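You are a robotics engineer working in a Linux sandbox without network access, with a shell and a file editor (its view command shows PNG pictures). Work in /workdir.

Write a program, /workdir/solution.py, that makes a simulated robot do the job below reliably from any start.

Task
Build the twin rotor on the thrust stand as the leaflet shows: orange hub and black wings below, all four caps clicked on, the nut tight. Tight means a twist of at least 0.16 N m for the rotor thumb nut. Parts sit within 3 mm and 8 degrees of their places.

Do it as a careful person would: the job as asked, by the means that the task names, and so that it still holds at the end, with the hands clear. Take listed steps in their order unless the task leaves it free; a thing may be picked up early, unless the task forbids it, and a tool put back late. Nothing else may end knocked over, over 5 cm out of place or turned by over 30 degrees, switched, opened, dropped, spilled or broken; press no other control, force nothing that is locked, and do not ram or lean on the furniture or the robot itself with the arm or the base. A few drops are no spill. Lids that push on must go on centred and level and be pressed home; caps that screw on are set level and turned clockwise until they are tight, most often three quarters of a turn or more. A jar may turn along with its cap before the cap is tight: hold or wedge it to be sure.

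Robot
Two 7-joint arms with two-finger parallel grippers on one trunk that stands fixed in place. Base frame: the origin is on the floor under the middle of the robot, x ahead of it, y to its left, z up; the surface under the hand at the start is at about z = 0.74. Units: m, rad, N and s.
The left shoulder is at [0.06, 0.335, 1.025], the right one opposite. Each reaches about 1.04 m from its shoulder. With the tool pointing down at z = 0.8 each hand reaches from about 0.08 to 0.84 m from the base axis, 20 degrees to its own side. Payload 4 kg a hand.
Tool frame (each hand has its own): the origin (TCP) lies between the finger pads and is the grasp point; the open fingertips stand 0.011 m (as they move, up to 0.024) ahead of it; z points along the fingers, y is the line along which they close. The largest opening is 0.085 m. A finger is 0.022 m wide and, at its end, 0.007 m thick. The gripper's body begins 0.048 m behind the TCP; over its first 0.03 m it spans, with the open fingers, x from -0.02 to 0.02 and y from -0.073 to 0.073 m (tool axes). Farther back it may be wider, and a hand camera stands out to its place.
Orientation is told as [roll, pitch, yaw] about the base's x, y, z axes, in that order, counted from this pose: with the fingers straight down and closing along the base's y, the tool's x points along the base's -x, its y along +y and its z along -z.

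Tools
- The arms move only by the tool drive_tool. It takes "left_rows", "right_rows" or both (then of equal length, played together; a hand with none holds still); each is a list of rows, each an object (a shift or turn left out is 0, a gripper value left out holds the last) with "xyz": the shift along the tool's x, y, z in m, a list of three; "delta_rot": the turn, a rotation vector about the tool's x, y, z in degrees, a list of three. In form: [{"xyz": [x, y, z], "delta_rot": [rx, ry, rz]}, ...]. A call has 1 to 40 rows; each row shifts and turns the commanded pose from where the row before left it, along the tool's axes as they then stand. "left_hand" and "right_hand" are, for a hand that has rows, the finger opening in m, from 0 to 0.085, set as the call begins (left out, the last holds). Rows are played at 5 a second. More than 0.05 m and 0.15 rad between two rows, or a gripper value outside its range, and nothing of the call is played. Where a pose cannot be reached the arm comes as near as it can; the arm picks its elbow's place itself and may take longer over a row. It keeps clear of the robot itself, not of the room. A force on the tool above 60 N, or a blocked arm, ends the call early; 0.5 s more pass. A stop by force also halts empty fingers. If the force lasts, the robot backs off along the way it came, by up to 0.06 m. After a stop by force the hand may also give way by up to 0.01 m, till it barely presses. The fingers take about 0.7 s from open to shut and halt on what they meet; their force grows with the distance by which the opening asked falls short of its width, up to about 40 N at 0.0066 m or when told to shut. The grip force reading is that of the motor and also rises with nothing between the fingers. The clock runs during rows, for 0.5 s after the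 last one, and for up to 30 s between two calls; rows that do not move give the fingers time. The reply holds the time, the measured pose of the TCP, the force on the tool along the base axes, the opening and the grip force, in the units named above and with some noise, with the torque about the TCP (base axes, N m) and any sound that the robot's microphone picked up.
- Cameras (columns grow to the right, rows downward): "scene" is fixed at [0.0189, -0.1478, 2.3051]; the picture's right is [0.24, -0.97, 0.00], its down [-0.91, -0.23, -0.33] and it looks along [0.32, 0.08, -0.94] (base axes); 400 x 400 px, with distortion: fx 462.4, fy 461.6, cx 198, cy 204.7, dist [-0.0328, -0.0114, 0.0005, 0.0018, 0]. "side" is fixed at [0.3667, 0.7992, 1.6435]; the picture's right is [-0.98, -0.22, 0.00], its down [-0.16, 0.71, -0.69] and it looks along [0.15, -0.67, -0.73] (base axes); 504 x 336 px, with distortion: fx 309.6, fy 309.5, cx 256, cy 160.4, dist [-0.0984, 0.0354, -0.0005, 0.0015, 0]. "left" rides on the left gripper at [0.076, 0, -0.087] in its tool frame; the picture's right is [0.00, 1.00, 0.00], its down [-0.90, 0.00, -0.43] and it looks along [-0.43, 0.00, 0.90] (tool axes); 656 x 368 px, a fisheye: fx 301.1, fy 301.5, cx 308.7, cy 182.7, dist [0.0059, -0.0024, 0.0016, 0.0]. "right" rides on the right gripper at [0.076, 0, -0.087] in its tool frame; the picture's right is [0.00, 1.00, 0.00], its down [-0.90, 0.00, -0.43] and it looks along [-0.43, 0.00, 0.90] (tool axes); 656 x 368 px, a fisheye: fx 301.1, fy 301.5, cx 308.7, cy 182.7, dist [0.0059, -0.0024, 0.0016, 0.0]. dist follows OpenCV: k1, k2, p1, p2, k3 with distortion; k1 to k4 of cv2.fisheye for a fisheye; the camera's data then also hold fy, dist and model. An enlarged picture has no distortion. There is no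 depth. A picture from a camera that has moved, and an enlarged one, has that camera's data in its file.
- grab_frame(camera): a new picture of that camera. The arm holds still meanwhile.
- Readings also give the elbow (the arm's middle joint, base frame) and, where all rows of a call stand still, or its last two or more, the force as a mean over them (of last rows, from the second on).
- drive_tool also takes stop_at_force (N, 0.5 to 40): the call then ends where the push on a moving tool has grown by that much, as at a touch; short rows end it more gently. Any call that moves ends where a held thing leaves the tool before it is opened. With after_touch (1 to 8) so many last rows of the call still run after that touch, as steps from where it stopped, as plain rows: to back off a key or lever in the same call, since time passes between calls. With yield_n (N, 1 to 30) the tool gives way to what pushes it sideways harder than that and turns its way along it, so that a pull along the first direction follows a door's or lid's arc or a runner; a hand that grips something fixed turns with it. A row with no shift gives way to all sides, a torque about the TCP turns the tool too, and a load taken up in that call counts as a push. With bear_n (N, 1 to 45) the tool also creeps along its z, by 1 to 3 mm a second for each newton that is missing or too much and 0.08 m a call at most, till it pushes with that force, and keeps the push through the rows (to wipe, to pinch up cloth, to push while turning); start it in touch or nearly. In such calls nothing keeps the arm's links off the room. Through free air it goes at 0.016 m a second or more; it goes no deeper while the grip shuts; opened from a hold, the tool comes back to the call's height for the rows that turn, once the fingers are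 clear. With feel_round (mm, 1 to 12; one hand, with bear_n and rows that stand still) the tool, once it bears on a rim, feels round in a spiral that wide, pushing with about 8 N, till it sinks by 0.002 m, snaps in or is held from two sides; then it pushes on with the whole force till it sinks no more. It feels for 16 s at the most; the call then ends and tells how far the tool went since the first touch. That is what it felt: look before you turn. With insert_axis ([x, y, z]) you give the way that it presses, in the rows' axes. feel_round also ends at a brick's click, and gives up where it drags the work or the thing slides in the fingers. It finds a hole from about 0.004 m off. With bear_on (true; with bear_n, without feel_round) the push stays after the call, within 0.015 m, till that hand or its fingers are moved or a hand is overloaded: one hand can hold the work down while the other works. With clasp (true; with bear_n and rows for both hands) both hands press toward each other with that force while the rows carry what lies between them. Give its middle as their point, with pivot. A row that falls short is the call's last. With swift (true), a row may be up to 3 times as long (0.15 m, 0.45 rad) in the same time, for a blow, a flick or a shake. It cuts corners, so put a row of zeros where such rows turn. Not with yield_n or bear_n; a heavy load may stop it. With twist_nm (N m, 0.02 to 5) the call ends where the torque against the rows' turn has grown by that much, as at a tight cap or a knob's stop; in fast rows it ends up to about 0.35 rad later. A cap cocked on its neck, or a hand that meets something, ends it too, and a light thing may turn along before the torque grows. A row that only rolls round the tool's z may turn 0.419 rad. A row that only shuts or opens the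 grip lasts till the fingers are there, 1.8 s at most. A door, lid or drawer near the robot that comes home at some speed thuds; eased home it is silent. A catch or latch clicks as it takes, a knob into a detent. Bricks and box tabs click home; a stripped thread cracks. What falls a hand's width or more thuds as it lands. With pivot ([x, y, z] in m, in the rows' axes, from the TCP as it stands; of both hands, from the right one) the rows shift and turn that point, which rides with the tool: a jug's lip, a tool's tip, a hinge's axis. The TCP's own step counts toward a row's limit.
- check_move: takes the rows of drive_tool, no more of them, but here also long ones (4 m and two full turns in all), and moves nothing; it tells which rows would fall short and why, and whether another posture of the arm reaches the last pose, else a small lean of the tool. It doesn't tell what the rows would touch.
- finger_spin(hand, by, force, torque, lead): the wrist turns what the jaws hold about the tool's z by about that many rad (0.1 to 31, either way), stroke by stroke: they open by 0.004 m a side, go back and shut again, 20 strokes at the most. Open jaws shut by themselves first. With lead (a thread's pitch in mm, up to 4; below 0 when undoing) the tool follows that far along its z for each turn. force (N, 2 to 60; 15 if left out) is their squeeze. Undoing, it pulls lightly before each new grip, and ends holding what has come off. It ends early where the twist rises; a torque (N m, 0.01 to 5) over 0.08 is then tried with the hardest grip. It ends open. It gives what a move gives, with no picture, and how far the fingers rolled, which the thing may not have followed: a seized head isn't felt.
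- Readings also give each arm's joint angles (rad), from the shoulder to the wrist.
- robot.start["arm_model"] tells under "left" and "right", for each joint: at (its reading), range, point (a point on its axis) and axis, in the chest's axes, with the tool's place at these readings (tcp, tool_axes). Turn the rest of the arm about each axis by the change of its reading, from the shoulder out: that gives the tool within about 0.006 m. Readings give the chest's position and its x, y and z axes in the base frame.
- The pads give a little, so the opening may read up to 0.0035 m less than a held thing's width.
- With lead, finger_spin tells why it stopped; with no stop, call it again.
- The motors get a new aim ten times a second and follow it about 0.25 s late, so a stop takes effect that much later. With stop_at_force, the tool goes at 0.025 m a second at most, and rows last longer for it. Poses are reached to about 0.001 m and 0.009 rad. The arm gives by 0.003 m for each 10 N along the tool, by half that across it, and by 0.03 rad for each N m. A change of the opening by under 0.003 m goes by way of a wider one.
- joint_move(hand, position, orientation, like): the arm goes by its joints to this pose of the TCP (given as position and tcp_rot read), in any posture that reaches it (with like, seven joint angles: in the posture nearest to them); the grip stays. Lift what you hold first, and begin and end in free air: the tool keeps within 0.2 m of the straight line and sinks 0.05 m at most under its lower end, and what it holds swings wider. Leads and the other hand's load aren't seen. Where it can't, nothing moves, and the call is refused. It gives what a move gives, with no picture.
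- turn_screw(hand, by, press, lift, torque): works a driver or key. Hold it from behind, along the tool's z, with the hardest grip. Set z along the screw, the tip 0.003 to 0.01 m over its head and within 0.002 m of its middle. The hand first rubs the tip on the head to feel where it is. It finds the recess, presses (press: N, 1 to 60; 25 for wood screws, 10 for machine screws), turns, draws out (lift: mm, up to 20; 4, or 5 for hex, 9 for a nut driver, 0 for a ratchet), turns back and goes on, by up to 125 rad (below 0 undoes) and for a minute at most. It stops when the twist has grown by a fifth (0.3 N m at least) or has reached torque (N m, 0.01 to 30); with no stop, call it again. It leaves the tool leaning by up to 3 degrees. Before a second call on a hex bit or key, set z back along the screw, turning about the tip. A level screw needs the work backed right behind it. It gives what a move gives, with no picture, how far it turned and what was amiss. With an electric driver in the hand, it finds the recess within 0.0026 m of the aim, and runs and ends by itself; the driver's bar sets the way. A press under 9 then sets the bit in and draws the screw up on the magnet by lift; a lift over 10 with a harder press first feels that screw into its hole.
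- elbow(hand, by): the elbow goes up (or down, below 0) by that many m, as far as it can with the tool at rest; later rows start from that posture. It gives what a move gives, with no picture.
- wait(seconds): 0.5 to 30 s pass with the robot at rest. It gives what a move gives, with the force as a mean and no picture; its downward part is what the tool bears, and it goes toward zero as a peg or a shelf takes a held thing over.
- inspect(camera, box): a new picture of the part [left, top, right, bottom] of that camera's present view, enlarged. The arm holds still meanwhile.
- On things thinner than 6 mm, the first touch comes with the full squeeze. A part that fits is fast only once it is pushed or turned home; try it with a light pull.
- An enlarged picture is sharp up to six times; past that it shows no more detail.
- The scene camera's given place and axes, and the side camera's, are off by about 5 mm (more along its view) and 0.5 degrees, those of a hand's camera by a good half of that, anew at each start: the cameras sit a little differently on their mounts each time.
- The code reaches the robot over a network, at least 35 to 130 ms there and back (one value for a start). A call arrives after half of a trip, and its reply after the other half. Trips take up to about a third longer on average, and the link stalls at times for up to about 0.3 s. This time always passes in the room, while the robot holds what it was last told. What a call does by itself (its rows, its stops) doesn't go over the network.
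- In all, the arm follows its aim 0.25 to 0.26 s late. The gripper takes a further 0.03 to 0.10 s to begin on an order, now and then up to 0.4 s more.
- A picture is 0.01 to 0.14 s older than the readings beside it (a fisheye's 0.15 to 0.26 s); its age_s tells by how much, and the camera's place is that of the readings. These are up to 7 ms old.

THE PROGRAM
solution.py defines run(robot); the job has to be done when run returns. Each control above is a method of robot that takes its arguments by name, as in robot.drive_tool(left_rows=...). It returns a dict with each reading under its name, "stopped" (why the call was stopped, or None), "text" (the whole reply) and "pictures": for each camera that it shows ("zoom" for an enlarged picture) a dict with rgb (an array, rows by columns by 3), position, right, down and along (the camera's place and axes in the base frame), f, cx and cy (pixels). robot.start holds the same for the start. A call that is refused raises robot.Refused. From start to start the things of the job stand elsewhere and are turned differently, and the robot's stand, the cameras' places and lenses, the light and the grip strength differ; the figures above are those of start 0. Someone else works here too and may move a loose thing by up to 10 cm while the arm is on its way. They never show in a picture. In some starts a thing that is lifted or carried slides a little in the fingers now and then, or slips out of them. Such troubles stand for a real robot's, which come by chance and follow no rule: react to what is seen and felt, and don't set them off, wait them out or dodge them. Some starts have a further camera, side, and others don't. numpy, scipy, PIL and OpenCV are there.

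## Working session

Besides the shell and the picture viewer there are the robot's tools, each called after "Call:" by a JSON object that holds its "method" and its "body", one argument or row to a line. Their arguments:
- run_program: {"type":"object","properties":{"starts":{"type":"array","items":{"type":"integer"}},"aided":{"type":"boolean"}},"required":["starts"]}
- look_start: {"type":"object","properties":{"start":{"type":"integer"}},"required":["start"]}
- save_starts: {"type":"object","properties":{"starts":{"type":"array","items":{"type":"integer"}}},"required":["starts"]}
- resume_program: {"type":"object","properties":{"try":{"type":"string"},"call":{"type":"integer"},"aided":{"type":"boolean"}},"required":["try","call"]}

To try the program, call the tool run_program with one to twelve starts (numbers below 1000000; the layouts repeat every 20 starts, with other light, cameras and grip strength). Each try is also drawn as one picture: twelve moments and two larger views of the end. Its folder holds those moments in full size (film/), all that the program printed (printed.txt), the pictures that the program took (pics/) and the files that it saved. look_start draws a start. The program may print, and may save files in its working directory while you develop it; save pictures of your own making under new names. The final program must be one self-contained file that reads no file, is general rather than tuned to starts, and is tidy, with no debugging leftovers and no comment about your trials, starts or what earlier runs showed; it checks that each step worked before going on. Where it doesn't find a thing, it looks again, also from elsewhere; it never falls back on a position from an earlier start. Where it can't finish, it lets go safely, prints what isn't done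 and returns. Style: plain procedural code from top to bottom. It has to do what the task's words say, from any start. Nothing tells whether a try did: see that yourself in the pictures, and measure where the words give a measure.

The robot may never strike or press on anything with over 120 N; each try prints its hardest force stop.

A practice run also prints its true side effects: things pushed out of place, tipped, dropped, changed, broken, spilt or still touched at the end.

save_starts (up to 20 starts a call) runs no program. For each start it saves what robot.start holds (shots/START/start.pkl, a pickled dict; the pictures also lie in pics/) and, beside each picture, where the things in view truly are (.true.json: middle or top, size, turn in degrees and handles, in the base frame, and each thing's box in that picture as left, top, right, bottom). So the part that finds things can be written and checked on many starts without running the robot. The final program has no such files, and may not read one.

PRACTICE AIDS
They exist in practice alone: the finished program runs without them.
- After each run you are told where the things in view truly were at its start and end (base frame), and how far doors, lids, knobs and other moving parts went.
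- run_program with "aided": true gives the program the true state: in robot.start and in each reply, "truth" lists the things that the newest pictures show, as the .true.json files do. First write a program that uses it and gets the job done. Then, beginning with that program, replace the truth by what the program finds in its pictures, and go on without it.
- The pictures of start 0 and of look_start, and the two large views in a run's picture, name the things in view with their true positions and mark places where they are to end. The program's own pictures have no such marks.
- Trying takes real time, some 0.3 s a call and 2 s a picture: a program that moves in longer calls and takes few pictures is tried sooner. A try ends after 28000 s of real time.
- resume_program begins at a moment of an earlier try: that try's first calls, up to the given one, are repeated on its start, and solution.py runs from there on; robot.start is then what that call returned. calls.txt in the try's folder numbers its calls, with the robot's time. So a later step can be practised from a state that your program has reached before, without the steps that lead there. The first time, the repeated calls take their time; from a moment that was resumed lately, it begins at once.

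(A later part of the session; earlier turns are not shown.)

```bash
cd /workdir && tail -60 runs/030_start36/detail.txt | cut -c1-220
```

```text
[678/877 c293 #59]    shut 21.7 [-0.6 -0.1 -0.4] 39.4 [-1.1 -0.4 0.4 | 0.0 0.0 0.1]
[685/890 c296 #60]    held [0.2 0.2 -0.0 | -0.0 0.0 -0.0] 0.90 slid [0.1 0.2 0.0 | -0.0 0.5 -0.0] 0.92 shift 0.02
[697/906 c299 #60]    lower to -3.0: [-0.2 -0.1 -0.1 | 0.2 0.1 0.2] [-3.3  0.6  6.1]  
[701/913 c303 #61]    after [0.1 -0.1 -0.1 | 0.0 0.0 0.0] 0.60
[708/919 c305 #61] checkpoint 7
[708/920 c307 #61] motor left tilt -38 grip 7 cost 2.9 from [490.7 -249.8 739.7 | 0.0 0.1 134.9] to stand
[714/927 c309 #62]    seen [490.8 -249.7 739.5 | 0.0 0.1 134.9] [0.98 0.98] moved [-0.0 -0.1 -0.1 | -0.0 0.0 -0.0]
[720/933 c311 #62]    shut 42.9 [0.4 0.  0. ] 39.9 [0.1 -0.3 0.7 | -0.1 0.1 -0.2]
[728/948 c314 #63]    held [-0.0 0.1 0.1 | -0.0 0.0 0.0] 0.97 slid [-0.1 0.1 0.1 | -0.0 0.2 0.0] 0.98 shift 0.02
[738/965 c317 #63]    lower to -3.0: [-0.1 0.2 -0.3 | -0.1 -0.2 -0.1] [-3.2  2.1  1.6]  
[742/973 c320 #64]    after [-0.0 0.1 -0.8 | -0.0 -0.0 -0.0] 0.86
[748/980 c322 #64] checkpoint 8
[748/982 c324 #64] blue hub left tilt -15 grip 25 cost 2.6 from [483.0 -128.0 739.8 | 0.0 0.0 93.3] to stand
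[755/992 c326 #65]    seen [483.8 -130.5 739.8 | -0.0 0.0 93.7] [0.92 0.92] moved [-2.5 -0.7 -0.0 | -0.0 -0.0 0.4]
[761/1001 c328 #65]    shut 21.7 [-0.5 -0.7 -0.5] 39.7 [-0.1 1.0 0.6 | -0.2 -0.1 -0.2]
[771/1017 c331 #66]    held [-0.1 0.0 -0.1 | -0.0 0.0 -4.5] 0.85 slid [-0.2 0.0 -0.4 | -0.0 0.4 -4.5] 0.91 shift 0.10
[781/1031 c333 #66]    lower to -3.0: [0.2 -0.2 -0.4 | 0.2 0.3 -0.1] [-2.  -1.5  3.9]  
[786/1041 c337 #67]    hub [0.0 0.2 134.0 | 0.0 0.0 179.8] 0.87 102
[786/1041 c337 #67]    after [0.0 -0.0 -0.2 | 0.0 0.0 -0.0] 0.87
[791/1047 c339 #67] checkpoint 9
[791/1050 c341 #67] white wing right tilt -15 grip 6 cost 4.1 from [610.4 -345.8 737.9 | 0.0 2.5 174.3] to blue hub
[800/1058 c345 #69]    seen [614.1 -347.1 737.5 | -3.6 2.1 174.5] [0.58 0.48] moved [-3.8 0.9 -0.6 | -3.6 -0.4 0.1]
[800/1058 c345 #69]    SETBACK it isn't where it was
[841/1124 c371 #79]    rotor orange hub was -0.3 turned by 0.5 [0.11 0.13 0.22 0.92 0.2  0.18]
[841/1124 c371 #79]    swings [0.6, 0.4]
[841/1125 c371 #79]    rotor blue hub was -0.2 turned by -0.3 [0.37 0.35 0.5  0.74 0.48 0.39]
[841/1125 c371 #79]    swings []
[841/1133 c371 #79] leaflet 0.71 [791. 438.]; rest 0.92 [635. 395.]; rest 0.69 [ 631. -152.]; white wing 0.76 [711. 117.]; white wing 0.75 [ 610. -346.]; cap 0.86 [498. 541.]; cap 0.66 [ 553. -252.]; panel 0.49 [819. -18
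[875/1171 c381 #83]    identify white wing 302 0.56 3 | 300 0.57 3 | 202 0.47 177 | 155 0.51 176 | 148 0.50 177
[875/1171 c381 #83]    examined white wing [610.4 -346.4 737.6 | 0.0 2.5 174.3] -> [612.6 -348.2 737.9 | 1.6 2.5 174.3] lean 3 302 0.56, next 202, 4 pictures
[875/1180 c383 #83] white wing left tilt -15 grip 19 cost 3.5 from [711.9 116.5 740.1 | -0.0 2.3 -114.9] to TABLE [450.0 310.0 740.0 | 0.0 0.0 -90.0] tip 0 -> 0
[887/1193 c387 #85]    seen [711.0 116.9 741.2 | 1.8 2.6 -114.6] [1. 1.] moved [0.0 -1.0 1.1 | 1.8 0.4 0.3]
[893/1200 c389 #85]    shut 16.1 [-0.2  0.5  0. ] 39.9 [0.9 -1.1 -0.8 | -0.0 0.2 0.1]
[906/1217 c392 #85]    lower to -8.0: [-0.1 -1.2 -0.4 | -0.1 -0.1 -0.1] [-0.9  0.1 -0.5] STOP 
[913/1228 c397 #85] white wing left tilt -15 grip 6 cost 4.0 from [448.8 380.6 739.6 | -0.1 -0.1 -90.1] to blue hub
[922/1239 c401 #87]    seen [448.5 380.1 739.0 | 0.4 1.8 -90.9] [0.94 0.94] moved [0.5 -0.3 -0.6 | 0.5 1.8 -0.7]
[928/1244 c403 #87]    shut 15.9 [-0.3 -1.  -0.2] 39.9 [-0.9 0.3 0.0 | -0.2 -0.0 -0.2]
[936/1255 c406 #88]    held [0.1 0.2 0.0 | 0.0 0.0 -0.3] 0.69 slid [-0.8 0.1 1.3 | 0.0 3.8 -0.2] 0.97 shift 0.34
[936/1255 c406 #88]    hub [-0.1 0.3 134.0 | 0.0 0.0 179.6] 0.81 88
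[944/1425 c408 #88]    lower to -3.0: [1.0 -0.2 -0.3 | -0.0 0.2 -0.0] [-0.8  0.   4.4]  
[949/1439 c412 #89]    hub [-0.3 0.1 134.0 | 0.0 0.0 178.4] 0.74 58
[949/1439 c412 #89]    after [-0.0 -0.1 1.8 | -0.0 1.2 1.2] 0.82
[955/1444 c414 #89] checkpoint 10
[955/1444 c414 #89]    SETBACK no way to it is found
[1002/1506 c438 #99]    rotor orange hub was 0.1 turned by -0.0 [0.07 0.09 0.18 0.91 0.16 0.25]
[1002/1506 c438 #99]    swings [0.4, 0.5]
[1002/1508 c438 #99]    rotor blue hub was -1.6 turned by 1.3 [0.24 0.25 0.15 0.12 0.11 0.23 0.8  0.19 0.19 0.19 0.21 0.18]
[1002/1508 c438 #99]    swings [-0.6]
[1002/1516 c438 #99] leaflet 0.71 [791. 438.]; rest 0.94 [635. 395.]; rest 0.72 [ 631. -152.]; white wing 0.57 [ 610. -346.]; cap 0.87 [498. 541.]; cap 0.67 [ 553. -252.]; panel 0.47 [820. -19.]; nut 0.76 [447.  29.]
[1044/1557 c448 #103]    identify white wing 68 0.57 3 | 66 0.56 4 | 20 0.53 176 | -5 0.46 178 | -9 0.46 178
[1044/1557 c448 #103]    examined white wing [610.3 -345.7 738.1 | 0.0 2.4 174.3] -> [610.2 -348.1 737.7 | 2.2 2.7 174.2] lean 3 68 0.57, next 20, 4 pictures
[1044/1557 c448 #103]    SETBACK no way to it is found
[1101/1623 c474 #113]    rotor orange hub was 0.1 turned by 0.0 [0.07 0.13 0.22 0.92 0.14 0.26]
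[1101/1623 c474 #113]    swings [0.6, 0.4]
[1101/1626 c474 #113]    rotor blue hub was -0.3 turned by 0.0 [0.27 0.3  0.17 0.12 0.08 0.26 0.91 0.18 0.21 0.26 0.19 0.16]
[1101/1626 c474 #113]    swings [-0.5]
[1101/1634 c474 #113] leaflet 0.71 [791. 438.]; rest 0.93 [635. 395.]; rest 0.67 [ 631. -152.]; white wing 0.41 [ 610. -346.]; cap 0.85 [498. 541.]; cap 0.67 [ 553. -252.]; panel 0.48 [820. -19.]; nut 0.74 [447.  29.]
[1141/1688 c484 #117]    identify white wing 60 0.58 3 | 53 0.57 3 | 35 0.47 5 | 28 0.54 176 | 5 0.53 177
[1141/1688 c484 #117]    examined white wing [610.3 -345.6 738.3 | 0.0 2.6 174.3] -> [612.6 -348.3 737.6 | 1.9 2.6 174.2] lean 3 60 0.58, next 31, 4 pictures
[1141/1688 c484 #117]    SETBACK no way to it is found
```

```bash
cd /workdir && tail -90 runs/030_start23/detail.txt | cut -c1-220
```

```text
[589/684 c246 #52] white wing right tilt +0 grip 3 cost 5.3 from [722.6 -121.8 741.0 | 0.0 2.5 97.7] to blue hub
[598/693 c250 #54]    seen [723.3 -121.8 741.2 | 0.7 2.4 97.7] [1. 1.] moved [-0.1 -0.6 0.2 | 0.7 -0.1 0.0]
[604/699 c252 #54]    shut 16.0 [-0.6 -0.1  0.3] 24.6 [-0.5 0.6 -1.2 | -0.2 0.1 0.2]
[613/715 c255 #55]    held [0.1 -0.1 -0.1 | -0.0 -0.0 0.0] 0.92 slid [0.5 -0.1 0.4 | -0.0 -0.1 0.1] 0.89 shift 0.08
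[613/715 c255 #55]    hub [-0.0 -0.3 134.0 | 0.0 0.0 0.0] 0.73 51
[620/731 c257 #55]    lower to -3.0: [0.1 0.7 -0.3 | 0.2 0.1 0.1] [-0.9 -0.8  5. ]  
[625/742 c261 #56]    hub [-0.1 0.2 134.0 | 0.0 0.0 -0.6] 0.75 50
[625/742 c261 #56]    after [-0.1 0.2 0.1 | -0.0 1.3 0.1] 0.95
[631/746 c263 #56] checkpoint 10
[631/747 c265 #56] white wing right tilt -15 grip 6 cost 4.1 from [803.8 -244.9 740.6 | -0.0 2.7 -134.0] to blue hub
[638/756 c269 #58]    seen [804.1 -244.8 740.2 | 0.6 2.1 -134.0] [0.97 0.97] moved [-0.2 0.1 -0.4 | 0.6 -0.6 0.0]
[644/763 c271 #58]    shut 15.9 [-0.6  0.   1.2] 25.1 [-0.2 -0.8 0.3 | -0.3 -0.0 0.2]
[654/777 c274 #59]    held [0.2 0.1 0.0 | 0.0 -0.0 -0.2] 0.95 slid [0.3 0.1 -0.0 | 0.0 0.1 -0.2] 0.97 shift 0.09
[654/777 c274 #59]    hub [-0.1 -0.1 134.0 | 0.0 0.0 -0.6] 0.75 80
[661/791 c276 #59]    lower to -3.0: [-0.0 0.5 0.3 | -0.2 0.0 -0.1] [-0.3  0.   3.4]  
[666/800 c280 #60]    hub [0.1 -0.1 134.0 | 0.0 0.0 -0.1] 0.82 64
[666/800 c280 #60]    after [-0.0 0.1 -0.0 | -0.0 -0.1 -0.5] 0.88
[670/804 c282 #60] checkpoint 11
[670/806 c284 #60] cap right tilt +0 grip 0 cost 2.9 from [424.9 -199.7 740.0 | 0.0 -0.0 0.0] to blue hub
[675/810 c286 #61]    seen [425.1 -200.4 740.0 | -0.0 -0.0 -0.0] [0.95 0.95] moved [0.1 -0.7 0.0 | -0.0 -0.0 -0.0]
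[682/815 c288 #61]    shut 16.1 [0.4 0.1 0. ] 25.2 [0.5 0.8 -0.9 | -0.2 0.2 -0.1]
[688/825 c291 #62]    held [0.0 -0.1 -0.0 | -0.0 -0.0 -0.0] 1.00 slid [0.2 -0.1 -0.2 | -0.0 -2.9 0.0] 1.00 shift 0.17
[688/826 c291 #62]    hub [-0.0 -0.1 134.0 | 0.0 0.0 0.2] 0.73 24
[694/837 c293 #62]    lower to -3.0: [-0.2 0.2 1.2 | -0.2 -0.3 -0.1] [ 0.8 -0.1  4.9]  
[697/847 c294 #62]    lower to -12.0: [0.3 0.9 -0.3 | 0.1 -0.6 -0.1] [-3.2 -2.8 16. ]  heard: snap
[701/860 c298 #63]    hub [0.0 -0.0 134.0 | 0.0 0.0 0.0] 0.66 20
[701/860 c298 #63]    after [0.2 0.4 1.1 | -0.0 0.0 -0.0] 0.85
[707/866 c300 #63] checkpoint 12
[707/867 c302 #63] cap left tilt -15 grip 5 cost 2.8 from [686.0 405.4 740.0 | 0.0 -0.0 0.0] to blue hub
[712/875 c304 #64]    seen [685.4 405.6 740.0 | 0.0 -0.0 0.0] [1. 1.] moved [-0.6 0.2 0.0 | 0.0 -0.0 -0.0]
[718/883 c306 #64]    shut 15.9 [0.7 1.  0. ] 24.7 [-0.2 0.3 -0.3 | -0.1 -0.2 0.0]
[725/895 c309 #65]    held [0.0 -0.1 -0.0 | -0.0 -0.0 -0.0] 0.90 slid [-0.1 -0.0 0.8 | -0.0 -1.9 -0.0] 0.96 shift 0.12
[725/895 c309 #65]    hub [-0.0 0.0 134.0 | 0.0 0.0 2.3] 0.76 45
[731/905 c311 #65]    lower to -3.0: [-0.4 0.7 1.0 | 0.1 0.2 -0.1] [-0.9 -0.4  6.2]  
[734/919 c312 #65]    lower to -12.0: [-0.4 1.6 -0.8 | 0.3 0.6 -0.1] [-4.   2.4 17.1]  heard: snap
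[739/930 c316 #66]    hub [0.4 0.1 134.0 | 0.0 0.0 4.1] 0.73 51
[739/930 c316 #66]    after [-0.1 -0.1 -0.2 | 0.0 -0.0 -0.0] 0.95
[744/933 c318 #66] checkpoint 13
[780/993 c342 #76]    rotor orange hub was -5.0 turned by 1.0 [0.19 0.07 0.25 0.75 0.24 0.13]
[780/994 c342 #76]    swings [-4.1, -4.5]
[780/995 c342 #76]    rotor blue hub was 4.1 turned by 0.2 [0.23 0.15 0.21 0.84 0.22 0.14]
[780/995 c342 #76]    swings [4.5, 4.0]
[780/999 c342 #76] leaflet 0.70 [726. 345.]; rest 0.95 [583. 290.]; rest 0.83 [ 585. -255.]; panel 0.73 [ 629. -114.]; nut 0.92 [ 354. -213.]
[780/1004 c343 #76]    straighten orange hub 4.3 right 0.1 [ 0.54 -0.14  0.82  0.   -0.   -4.78]
[807/1030 c351 #76]    straighten blue hub -4.3 left 2.1 [ 0.4   0.01  0.9   0.   -0.    3.2 ]
[862/1107 c381 #86]    rotor orange hub was 0.2 turned by -1.5 [0.17 0.06 0.24 0.75 0.24 0.11]
[862/1107 c381 #86]    swings [-1.5, -1.0]
[862/1109 c381 #86]    rotor blue hub was 0.0 turned by 2.5 [0.19 0.17 0.21 0.85 0.18 0.14]
[862/1109 c381 #86]    swings [2.2, -0.3]
[862/1114 c381 #86] leaflet 0.70 [726. 345.]; rest 0.95 [583. 290.]; rest 0.84 [ 585. -254.]; panel 0.57 [ 629. -114.]; nut 0.93 [ 354. -213.]
[862/1120 c382 #86]    straighten orange hub 1.2 left 0.1 [ 0.56  0.18  0.82  0.   -0.    4.69]
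[888/1137 c390 #86]    straighten blue hub -1.0 left 2.1 [ 0.4   0.02  0.9   0.   -0.    3.12]
[954/1380 c420 #96]    rotor orange hub was -0.1 turned by -0.3 [0.16 0.06 0.21 0.75 0.24 0.13]
[954/1381 c420 #96]    swings [-0.7, -1.0]
[954/1382 c420 #96]    rotor blue hub was 1.6 turned by -0.1 [0.19 0.15 0.21 0.83 0.17 0.14]
[954/1382 c420 #96]    swings [1.0, -1.2]
[954/1387 c420 #96] leaflet 0.70 [726. 345.]; rest 0.95 [583. 290.]; rest 0.84 [ 585. -254.]; panel 0.56 [ 629. -114.]; nut 0.93 [ 354. -213.]
[954/1394 c421 #96]    straighten orange hub 0.8 right 0.1 [ 0.55 -0.14  0.82  0.   -0.   -4.71]
[1033/1469 c451 #106]    rotor orange hub was 0.4 turned by -0.6 [0.09 0.04 0.24 0.76 0.24 0.1 ]
[1033/1469 c451 #106]    swings [-0.5, -0.7]
[1033/1471 c451 #106]    rotor blue hub was 1.5 turned by 0.2 [0.16 0.16 0.2  0.83 0.18 0.14]
[1033/1471 c451 #106]    swings [1.2, -0.9]
[1033/1477 c451 #106] leaflet 0.70 [726. 345.]; rest 0.95 [583. 290.]; rest 0.84 [ 585. -254.]; panel 0.58 [ 629. -114.]; nut 0.94 [ 354. -213.]
[1033/1483 c452 #106]    straighten orange hub 0.6 right 0.1 [ 0.55 -0.14  0.82  0.   -0.   -4.71]
[1110/1578 c482 #116]    rotor orange hub was 0.4 turned by -0.6 [0.18 0.04 0.21 0.76 0.22 0.12]
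[1110/1579 c482 #116]    swings [-0.5, -0.7]
[1110/1579 c482 #116]    rotor blue hub was 1.7 turned by 0.0 [0.17 0.17 0.21 0.83 0.2  0.13]
[1110/1580 c482 #116]    swings [1.3, -1.0]
[1110/1584 c482 #116] leaflet 0.70 [726. 345.]; rest 0.93 [583. 290.]; rest 0.84 [ 585. -254.]; panel 0.55 [ 629. -114.]; nut 0.93 [ 354. -213.]
[1110/1592 c484 #116] panel right tilt -15 grip 5 cost 2.5 from [629.2 -114.2 739.9 | 0.0 0.0 1.0] to stand
[1123/1599 c486 #117]    seen [629.7 -114.5 739.7 | 0.0 0.0 1.0] [0.9 0.9] moved [0.4 -0.3 -0.2 | -0.0 -0.0 -0.0]
[1131/1607 c488 #117]    shut 24.3 [-0.1  0.2  1.1] 24.5 [0.2 -0.2 -0.0 | -0.1 0.0 -0.3]
[1138/1621 c491 #118]    held [0.1 0.2 -0.1 | 0.1 -0.1 0.1] 0.90 slid [0.1 0.2 -0.2 | 0.2 -0.3 0.1] 0.96 shift 0.07
[1148/1635 c493 #118]    lower to -3.0: [0.2 -0.2 -0.6 | -0.2 -0.0 0.0] [ 0.2 -1.7  3.9]  
[1153/1647 c497 #119]    after [-0.0 -0.2 -1.1 | -0.0 0.0 -0.0] 0.83
[1159/1652 c499 #119] checkpoint 14
[1159/1654 c501 #119] nut left tilt +0 grip 0 cost 2.5 from [354.1 -213.1 739.9 | -0.0 -0.0 0.0] to stand
[1167/1662 c503 #120]    seen [354.3 -213.6 739.9 | 0.0 -0.0 0.0] [0.96 0.96] moved [0.2 -0.5 -0.0 | 0.0 -0.0 0.0]
[1174/1669 c505 #120]    shut 30.6 [ 0.   1.2 -0.6] 24.9 [-0.8 0.4 -0.7 | -0.1 0.2 0.1]
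[1183/1684 c508 #121]    held [0.1 0.1 -0.1 | 0.0 -0.0 0.0] 0.32 slid [0.2 0.1 -2.2 | -0.0 -0.6 0.0] 1.00 shift 1.01
[1189/1691 c510 #121]    lower to -3.0: [0.4 0.2 0.5 | 0.3 -0.1 0.1] [-1.6  0.4  6.4]  
[1254/1761 c511 #121]    spin [554.3 20.3 929.3 | -0.1 -0.5 144.6] [ 0.7 -0.5  0.3] 0.047 None ['stopped', 'text', 't', 'fingers rolled', 'strokes', 'pictures'] 
      fingers rolled: 17.104 / strokes: 6
[1314/1819 c512 #121]    spin [554.6 20.4 926.8 | -0.3 0.1 144.9] [ 0.  -0.2  0.1] 0.047 None ['stopped', 'text', 't', 'fingers rolled', 'strokes', 'pictures'] 
      fingers rolled: 12.566 / strokes: 5
[1367/1867 c513 #121]    spin [555.2 19.8 925.5 | 0.9 -0.3 -76.9] [-0.1  0.2  0.3] 0.047 the twist at the wrist rose to the torque asked for ['stopped', 'text', 't', 'fingers rolled', 'strokes', 'pictures'] 
      fingers rolled: 7.854 / strokes: 5 / stopped: the twist at the wrist rose to the torque asked for
[1379/1878 c514 #121]    spin [555.1 20.2 925.6 | 0.7 -0.3 -77.6] [ 0.4 -0.6  0.4] 0.047 the twist at the wrist rose to the torque asked for ['stopped', 'text', 't', 'fingers rolled', 'strokes', 'pictures'] 
      fingers rolled: 0.017 / strokes: 2 / stopped: the twist at the wrist rose to the torque asked for
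[1386/1886 c517 #122]    after [0.1 0.0 0.9 | -0.0 0.0 0.0] 0.96
```

```bash
cd /workdir && cat runs/030_start38/aim.txt | tail -5 | cut -c1-300; tail -c 1500 runs/030_start38/replies.txt; cat hooks.py; free -g; nproc; dmesg 2>/dev/null | tail -5
```

```text
342 right 2.7 -0.84 1.43 0.0 0.17 0.1 | 0.49 0.44 0.57 0.1 0.1 0.09 | 40.0 40.0 0.0 0.0
344 right 1.4 -0.14 -0.36 -0.07 0.16 0.31 | 0.41 0.4 0.46 0.1 0.1 0.09 | 15.2 15.0 0.0 0.0
346 right -0.58 0.04 0.85 0.15 0.09 0.05 | 0.61 0.37 0.63 0.1 0.1 0.09 | 17.7 17.8 17.6 17.8
348 right 2.02 -0.28 1.28 0.06 -0.25 -0.16 | 2.78 1.97 3.07 0.28 0.28 0.28 | 33.2 0.0 0.0 0.0
356 right -3.37 -0.18 0.76 0.04 0.16 0.28 | 2.53 1.45 2.74 0.28 0.28 0.28 | 44.4 44.4 44.4 44.4
732, 1.0087]
right_tcp_rot: [-0.01, -0.271, 2.419]
right_ft_force: [-0.7, -0.7, -0.8]
right_torque: [0.01, -0.01, 0.02]
right_width: 0.0852
right_grip_force: 0.0
right_joint angles: [0.312, 1.122, 0.278, 0.122, -0.524, 2.028, -1.103]
right_elbow: [0.4252, -0.2187, 1.2045]
right hand out of reach, approached as far as the arm can: row 4 (row 4: joint 6 at its end (1 is at the shoulder); short by 0.002 m and 0.052 rad)
right joints allow a turn about the tool's z of: [1.92, -4.189]
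chest position: [-0.0002, 0.0, 1.0249]
chest axes: [[1.0, 0.0, 0.0001], [0.0, 1.0, 0.0], [-0.0001, 0.0, 1.0]]
355 inspect {'camera': 'right', 'box': [124, 0, 311, 187]}
2.61 times; it has an f, cx and cy of its own
356 drive_tool {'right_rows': 12}
t: 844.8
left_position: [0.4211, 0.5495, 1.0805]
left_tcp_rot: [0.0, -0.003, 2.597]
left_ft_force: [0.0, 0.6, 0.0]
left_torque: [-0.01, -0.01, -0.01]
left_width: 0.0852
left_grip_force: 0.0
left_joint angles: [-0.415, 0.265, 0.18, 1.436, -0.045, 1.445, 1.138]
left_elbow: [0.1596, 0.38, 1.4276]
right_position: [0.4166, -0.5502, 1.0808]
right_tcp_rot: [-0.002, -0.002, -2.595]
right_ft_force: [-0.4, -0.5, -0.3]
right_torque: [-0.01, -0.01, 0.0]
right_width: 0.0852
right_grip_force: 0.0
right_joint angles: [-0.59, 0.262, -0.047, 1.442, 0.012, 1.442, 1.091]
right_elbow: [0.1459, -0.3952, 1.4304]
right joints allow a turn about the tool's z of: [4.363, -2.094]
chest position: [-0.0001, 0.0, 1.0249]
chest axes: [[1.0, 0.0, 0.0], [0.0, 1.0, 0.0], [0.0, 0.0, 1.0]]


# ================================================================ DEV HOOKS
import pickle, time, re, copy
np.set_printoptions(precision=2, suppress=True, linewidth=170)
T0 = time.time()
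DEV = {"n": 0, "t": 0, "calls": 0}
def fmt(T):
    return '[%.1f %.1f %.1f | %.1f %.1f %.1f]' % (*(T[:3,3]*1000), *Rotation.from_matrix(T[:3,:3]).as_euler('xyz',degrees=True))
_snap, _run = snap, run
class Proxy:
    def __init__(self, robot): self._r = robot; self.start = robot.start; self.Refused = robot.Refused
    def __getattr__(self, name):
        def call(**kw):
            DEV["calls"] += 1
            rows = kw.get("left_rows", kw.get("right_rows"))
            if rows: DEV["last"] = [round(1000 * np.linalg.norm(r["xyz"]), 1) for r in ([rows[0]] * 3 + rows)[-4:]]
            try: r = getattr(self._r, name)(**kw)
            except self._r.Refused as e:
                detail("REFUSED", name, e); raise
            if name == "check_move": DEV["check"] = r["text"][:200]
            if "t" in r: DEV["t"] = r["t"]; DEV["reply"] = r
            with open("replies.txt", "a") as f:
                f.write("%d %s %s\n%s\n" % (DEV["calls"], name, {k: (len(v) if k.endswith("rows") else v) for k, v in kw.items()}, r.get("text")))
            return r
        return call
def extra(reply):
    return " / ".join(l for l in reply["text"].splitlines() if not re.match("t:|left_|right_|chest|(left|right) joints allow", l))
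def sounds(reply):
    return " ".join(l for l in reply["text"].splitlines() if re.search("sound|click|thud|crack|microphone|heard", l))
def snap(robot, hand, point, radius):
    p = _snap(robot, hand, point, radius)
    DEV["n"] += 1
    q = {k: v for k, v in p.items() if k not in ("tones", "image")}
    q["png"] = cv2.imencode(".png", p["image"][:, :, ::-1])[1]; q["t"] = DEV["t"]
    q["calibration"] = arms[hand]["calibration"].copy(); q["things"] = world.get("things"); q["grey"] = arms[hand].get("grey")
    pickle.dump(q, open("s%03d.pkl" % DEV["n"], "wb"))
    p["n"] = DEV["n"]
    return p
def detail(*a):
    with open("detail.txt", "a") as f: print("[%.0f/%.0f c%d #%d]" % (DEV["t"], time.time() - T0, DEV["calls"], DEV["n"]), *a, file=f)
def innovation(hand, miss, spread):
    with open("aim.txt", "a") as f: print(DEV["calls"], hand, *(miss / np.repeat([MM, DEG], 3)).round(2), "|", *(np.sqrt(np.diag(spread)) / np.repeat([MM, DEG], 3)).round(2), "|", *DEV["last"], file=f)
def log(*a):
    detail(*a)
def describe(pl):
    G = (resting(pl['part']['kind'], tip_of(pl['part'])) @ pl['hold']); t = lean(G @ FINGERS_DOWN) / DEG * (1 if G[2, 0] <= 1e-6 else -1)
    return '%s tilt %+.0f grip %d cost %.1f from %s to %s' % (pl['hand'], t, pl['grip'], pl['cost'], fmt(pl["part"]["place"]), pl['goal']['base'] if pl['goal']['base'] != 'table' else 'TABLE ' + fmt(pl['goal']['seat']) + ' tip %d -> %d' % (tip_of(pl['part']), pl['goal']['tip']))
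def checkpoint(index):
    A = {h: dict(a, lens=dict(a["lens"], rgb=np.zeros(a["lens"]["rgb"].shape[:2] + (0,)))) for h, a in arms.items()}
    pickle.dump(({k: v for k, v in world.items() if k != "first survey"}, A, DEV["calls"], DEV["n"]), open("state%02d.pkl" % index, "wb"))
    detail("checkpoint", index)
def restore(robot, blob):
    W, A, DEV["calls"], DEV["n"] = pickle.loads(blob)
    world.update(W)
    for h in HANDS: arms[h].update(A[h])
    note(robot.start)
    return Proxy(robot)
def run(robot):
    _run(Proxy(robot))
    print("steps %d" % steps_done(), "sim %.0f s, real %.0f s, %d pictures" % (DEV["t"], time.time() - T0, DEV["n"]))
def truth_now(robot):
    T = {}
    for cam in ("scene", "side"):
        try:
            r = robot.grab_frame(camera=cam)
            T.update({(t["name"], tuple(np.round(t["centre"], 2))): t for t in (r["truth"]["things"] if isinstance(r["truth"], dict) else r["truth"])})
        except Exception as e: detail("truth", e)
    return list(T.values())
def resumed(robot):
    scores = {s: abs(robot.start["t"] - t) for s, t in ((0, 504.0), (4, 517.7), (7, 565.5), (9, 579.8))}
    s = min(scores, key=scores.get)
    print("start", s, scores)
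    return restore(robot, open(f"/workdir/runs/017_start{s}/state01.pkl", "rb").read()), s
               total        used        free      shared  buff/cache   available
Mem:               3           0           3           0           0           3
Swap:              0           0           0
2
```

```bash
cd /workdir && cat dev.py; cat src/i_stock.py
```

```text
import glob, pickle, sys, time, json
for _f in sorted(glob.glob('/workdir/src/*.py'))+['/workdir/devutil.py']: exec(compile(open(_f).read(),_f,'exec'))
np.set_printoptions(precision=3,suppress=True,linewidth=170)
from tr import truth
log=detail=lambda *a:0
def load(f, cal=None):
    q=pickle.load(open(f,'rb')); q['image']=cv2.imdecode(q['png'],1)[:,:,::-1].copy(); q['tones']=np.sqrt(q['image'].astype(np.float32)/255)
    return q if cal is None else placed_picture(q,cal)
def pics(run, *ns):
    fs=[f'/workdir/runs/{run}/s{n:03d}.pkl' for n in ns] if ns else sorted(glob.glob(f'/workdir/runs/{run}/s[0-9]*.pkl'))
    return [load(f) for f in fs]
NAMES={'ring motor':'motor','orange rotor hub':'orange hub','blue rotor hub':'blue hub','black rotor wing':'black wing','white rotor wing':'white wing','spacer sleeve':'spacer','solar panel':'panel','pin cap':'cap','rotor thumb nut':'nut'}
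def true_frame(t):
    k=NAMES[t['name']]; T=frame(*t['centre'],0,0,t['yaw']*DEG)
    if 'wing' in k: return T@frame(pitch=(t['tilt']*DEG if t['tilt'] in(3,) else 0))@frame(-.0705,0,-.005)
    return T@frame(z=-t['size'][2]/2)
def true_parts(s): return [(NAMES[t['name']],true_frame(t)) for t in truth(s%20) if t['name'] in NAMES]
STARTS=[0,1,4,6,7,8,9,11,13,14,17,19]


# ---------------------------------------------------------------- taking stock

# Two rounds of viewpoints for the left hand, mirrored for the right: x, y, pitch and yaw (degrees).
VIEWPOINTS = [[(0.38, 0.40, 0, 90), (0.62, 0.40, 0, 90), (0.62, 0.10, 0, 90), (0.38, 0.10, 0, 90),
               (0.40, 0.25, -40, 25)],
              [(0.58, 0.50, 0, 180), (0.62, 0.12, 0, 180), (0.63, 0.28, 0, 270),
               (0.38, 0.28, 0, 270), (0.45, 0.02, 0, 270)]]


def survey(robot, viewpoints):
    """Wide pictures of the table, by one hand after the other."""
    pictures = []
    for hand, arm in arms.items():
        for x, y, pitch, yaw in viewpoints:
            pose = np.array([x, y * SIDE[hand], 1.07, 0, pitch * DEG, yaw * DEG * SIDE[hand]])
            drive(robot, hand, [pose], rest=2, opening=0.085)
            pictures.append(snap(robot, hand, (arm["tool"] @ MOUNT @ [0, 0, 1, 1])[:3], 1))
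        if "grey" not in arm:
            arm["grey"] = table_grey(pictures[-len(viewpoints):-1])
        park(robot, hand)
    return pictures


def screens_near(thing):
    return screens_of(other for other in without(thing, world["things"])
                      if other["kind"] != "wall" and gap(other["place"], thing["place"]) < 0.3)


def find_stand(robot, pictures):
    """Finds the stand and calibrates both hand cameras on it; tells whether that worked."""
    world["things"] = find("stand", pictures, [(0.3, 0.85), (-0.3, 0.3)], 1)
    for hand in HANDS:
        calibrated = bool(world["things"]) and calibrate(robot, hand, world["things"][0]["place"])
        park(robot, hand)
        if not calibrated:
            return False
        log(hand, arms[hand]["calibration"] * 1000, fmt(arms[hand]["stand"]))  # dev
    x, y = np.mean([arm["stand"][:2, 3] for arm in arms.values()], 0)
    stand = world["stand"] = frame(x, y, TABLE, yaw=wrap(heading(arms["left"]["stand"]), np.pi))
    world["things"] = [{"kind": "stand", "place": stand, "mounted": True},
                       {"kind": "wall", "place": stand}]
    return True


def search_area():
    x, y = world["stand"][:2, 3]
    return [(x - 0.3, x + 0.39), (y - 0.65, y + 0.6)]


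def steps_done():
    return sum("base" in thing for thing in world["things"])


def still_wanted():
    return [kind for kind, _, _ in STEPS[steps_done():]]


def known_before(part, before):
    """The earlier record of a part that hasn't moved since, or else None."""
    kind = part["kind"]
    for old in loose(kind, before):
        if gap(level_frame(kind, old["place"]), level_frame(kind, part["place"])) < 0.006:
            turn = wrap(heading(old["place"]) - heading(part["place"]), PERIOD[kind] or DEG)
            return old if abs(turn) < 8 * DEG else None
    return None


def find_things(pictures, before):
    """Finds what lies round the stand; tells whether all parts still to go on are among it."""
    area, wanted = search_area(), still_wanted()
    mounted = [thing for thing in world["things"] if thing.get("mounted")]
    screens = screens_of(mounted, "bulk")
    leaflet = (loose("leaflet", world["things"])
               or find("leaflet", pictures, [(area[0][0] + 0.35, area[0][1]), area[1]], 1, screens))
    screens += screens_of(leaflet)
    things = mounted + loose("wall", world["things"]) + leaflet
    things += find("rest", pictures, area, 2, screens)
    for kind in dict.fromkeys(wanted):
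        things += find(kind, pictures, area, wanted.count(kind), screens)
    world["things"] = things
    log("; ".join("%s %.2f %s" % (t["kind"], t["score"], (t["place"][:2, 3] * 1000).round()) for t in things if "score" in t and not t.get("mounted")))  # dev
    corners = [carried(thing["place"], SHAPES[thing["kind"]]["corners"])[:, :2]
               for thing in things if thing["kind"] != "wall" and thing.get("score", 1) > 0.4]
    world.setdefault("table", Delaunay(np.vstack(corners)))
    sure = [thing["kind"] for thing in things if thing["kind"] in TIPS and not thing.get("mounted")
            and (thing["score"] > 0.4 or known_before(thing, before))]
    return bool(leaflet) and all(sure.count(kind) == wanted.count(kind) for kind in wanted)


def portrait(robot, hand, kind, place, margin=0.012):
    """A picture of a part and its close surroundings."""
    size = np.linalg.norm(np.ptp(SHAPES[kind]["corners"], axis=0))
    return snap(robot, hand, centre_of(kind, place), size / 2 + margin)


def look_from_four_sides(robot, part, first_yaw):
    """Close pictures of a part and what is round it."""
    kind, others = part["kind"], without(part, world["things"])
    centre = centre_of(kind, part["place"])
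    hand = "left" if centre[1] > 0 else "right"
    poses = np.vstack([view_poses(hand, centre, distance, tilt * DEG,
                                  np.arange(first_yaw, 360, 20) * DEG)
                       for distance, tilt in ((0.24, 0), (0.24, 20), (0.34, 0))])
    paths = paths_through(hand, poses, poses, poses)[:, :3]
    cost = (strain(hand, paths) + 3 * blindness(paths, part, others) + (poses[:, 2] > TABLE + 0.16)
            + hand_crowding(tool_frame(along_paths(paths, 4)), 0.085, others))
    pictures = []
    for pose in varied_views(poses, cost, 4):
        drive(robot, hand, [aloft(hand, arms[hand]["aim"]), aloft(hand, pose), pose], rest=3,
              opening=0.085)
        pictures.append(portrait(robot, hand, kind, part["place"], 0.03))
    park(robot, hand)
    return pictures


def examine(robot, part):
    """Notes how a roughly known part lies, if it is there; a close call gets a second look."""
    kind, rough, pictures = part["kind"], part["place"], []
    others = world["things"] = without(part, world["things"])
    for first_yaw in (0, 10):
        pictures += look_from_four_sides(robot, part, first_yaw)
        proof, share, place, runner_up = identify(kind, rough, pictures, screens_near(part))
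        if proof < 40 or runner_up < 0.94 * proof:
            break
    log("   examined", kind, fmt(rough), "->", fmt(place), "lean %.0f" % (lean(place) / DEG), "%.0f %.2f, next %.0f, %d pictures" % (proof, share, runner_up, len(pictures)))  # dev
    if proof < 40 or share < 0.6 or overlap(kind, place, loose(kind, others)):
        world["doubts"].append((kind, rough))
        return False
    others.append({"kind": kind, "place": unrolled(place) if "wing" in kind else place})
    return True


def account_for(robot, kind, before, pictures):
    """Examines the parts of a kind that are new in their places, and searches for missing ones."""
    for part in loose(kind, world["things"]):
        if old := known_before(part, before):
            part["place"] = old["place"]
        else:
            examine(robot, part)
    wanted = still_wanted().count(kind)
    if len(loose(kind, world["things"])) < wanted:
        spots = [old["place"] for old in loose(kind, before)]
        spots += strays(kind, pictures, search_area(), world["things"])
        spots = [spot for spot in spots if not doubts_about(kind, spot)
                 and not overlap(kind, spot, loose(kind, world["things"]))]
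        for spot in spots[:4]:
            if len(loose(kind, world["things"])) < wanted:
                examine(robot, {"kind": kind, "place": spot})


def hubs_on():
    return [thing for thing in world["things"] if "hub" in thing["kind"] and thing.get("mounted")]


def riders(hub):
    return [thing for thing in world["things"] if thing.get("base") == hub["kind"]]


def apart_from(hub):
    return [thing for thing in without(hub, world["things"]) if thing.get("base") != hub["kind"]]


def about_shaft(turns):
    return world["stand"] @ frame(yaw=turns) @ inverse(world["stand"])


def turn_hub(hub, place):
    """Notes a new frame of a hub, which takes its wings and caps along."""
    change = place @ inverse(hub["place"])
    for thing in [hub] + riders(hub):
        thing["place"] = change @ thing["place"]


def measure_rotor(hub, pictures):
    """Measures how far a hub has swung round on the shaft, and where its wings then are."""
    handle = (riders(hub) + [hub])[0]
    model = SHAPES[handle["kind"]]
    screens = screens_of(thing for thing in apart_from(hub) if thing.get("mounted"))
    reach, fits = 180 if len(riders(hub)) == 1 else 90, []
    for turn in range(-reach, reach, 30):
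        places = about_shaft((turn + np.linspace(-15, 15, 51)) * DEG) @ handle["place"]
        guess = best_places(model, places, pictures, 2 * MM, screens)[0]
        fits.append(fit(model, guess, pictures, [0.5, 0.5, 1, 1, 1, 2], screens,
                        pivot=hub["place"], spans=(3, 2, 1.5, 1)))
    place, share = max(fits, key=lambda result: result[1])
    log("   rotor", hub["kind"], "was %.1f" % (askew(hub) / DEG), "turned by %.1f" % (wrap(heading(place) - heading(handle["place"])) / DEG), np.round([s for _, s in fits], 2))  # dev
    if share > 0.5:
        turn_hub(hub, hub["place"] @ frame(yaw=heading(place) - heading(handle["place"])))
    for wing in riders(hub)[:2]:
        place, share = fit(model, wing["place"], pictures, [0.5, 1.5, 1, 2, 2, 2],
                           screens_near(wing), spans=(3, 2, 1.5, 1, 1))
        wing["place"] = place if share > 0.5 else wing["place"]
    log("   swings", [round(float(swing(wing) / DEG), 1) for wing in riders(hub)[:2]])  # dev


def take_stock(robot):
    """Finds all things anew, from further viewpoints if the first ones leave some out."""
    before, pictures = world["things"] if "table" in world else [], []
    for viewpoints in VIEWPOINTS:
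        pictures += survey(robot, viewpoints)
        if "stand" in world or find_stand(robot, pictures):
            pictures = [placed_picture(shot, arms[shot["hand"]]["calibration"])
                        for shot in pictures]
            world.setdefault("first survey", pictures[:2 * len(viewpoints)])
            for hub in hubs_on():
                measure_rotor(hub, pictures)
            if find_things(pictures, before):
                break
    if "stand" not in world:
        raise Setback("the stand isn't to be seen")
    before = before or [thing for thing in world["things"] if thing.get("score", 0) > 0.4]
    for kind in dict.fromkeys(still_wanted()):
        account_for(robot, kind, before, pictures)
```

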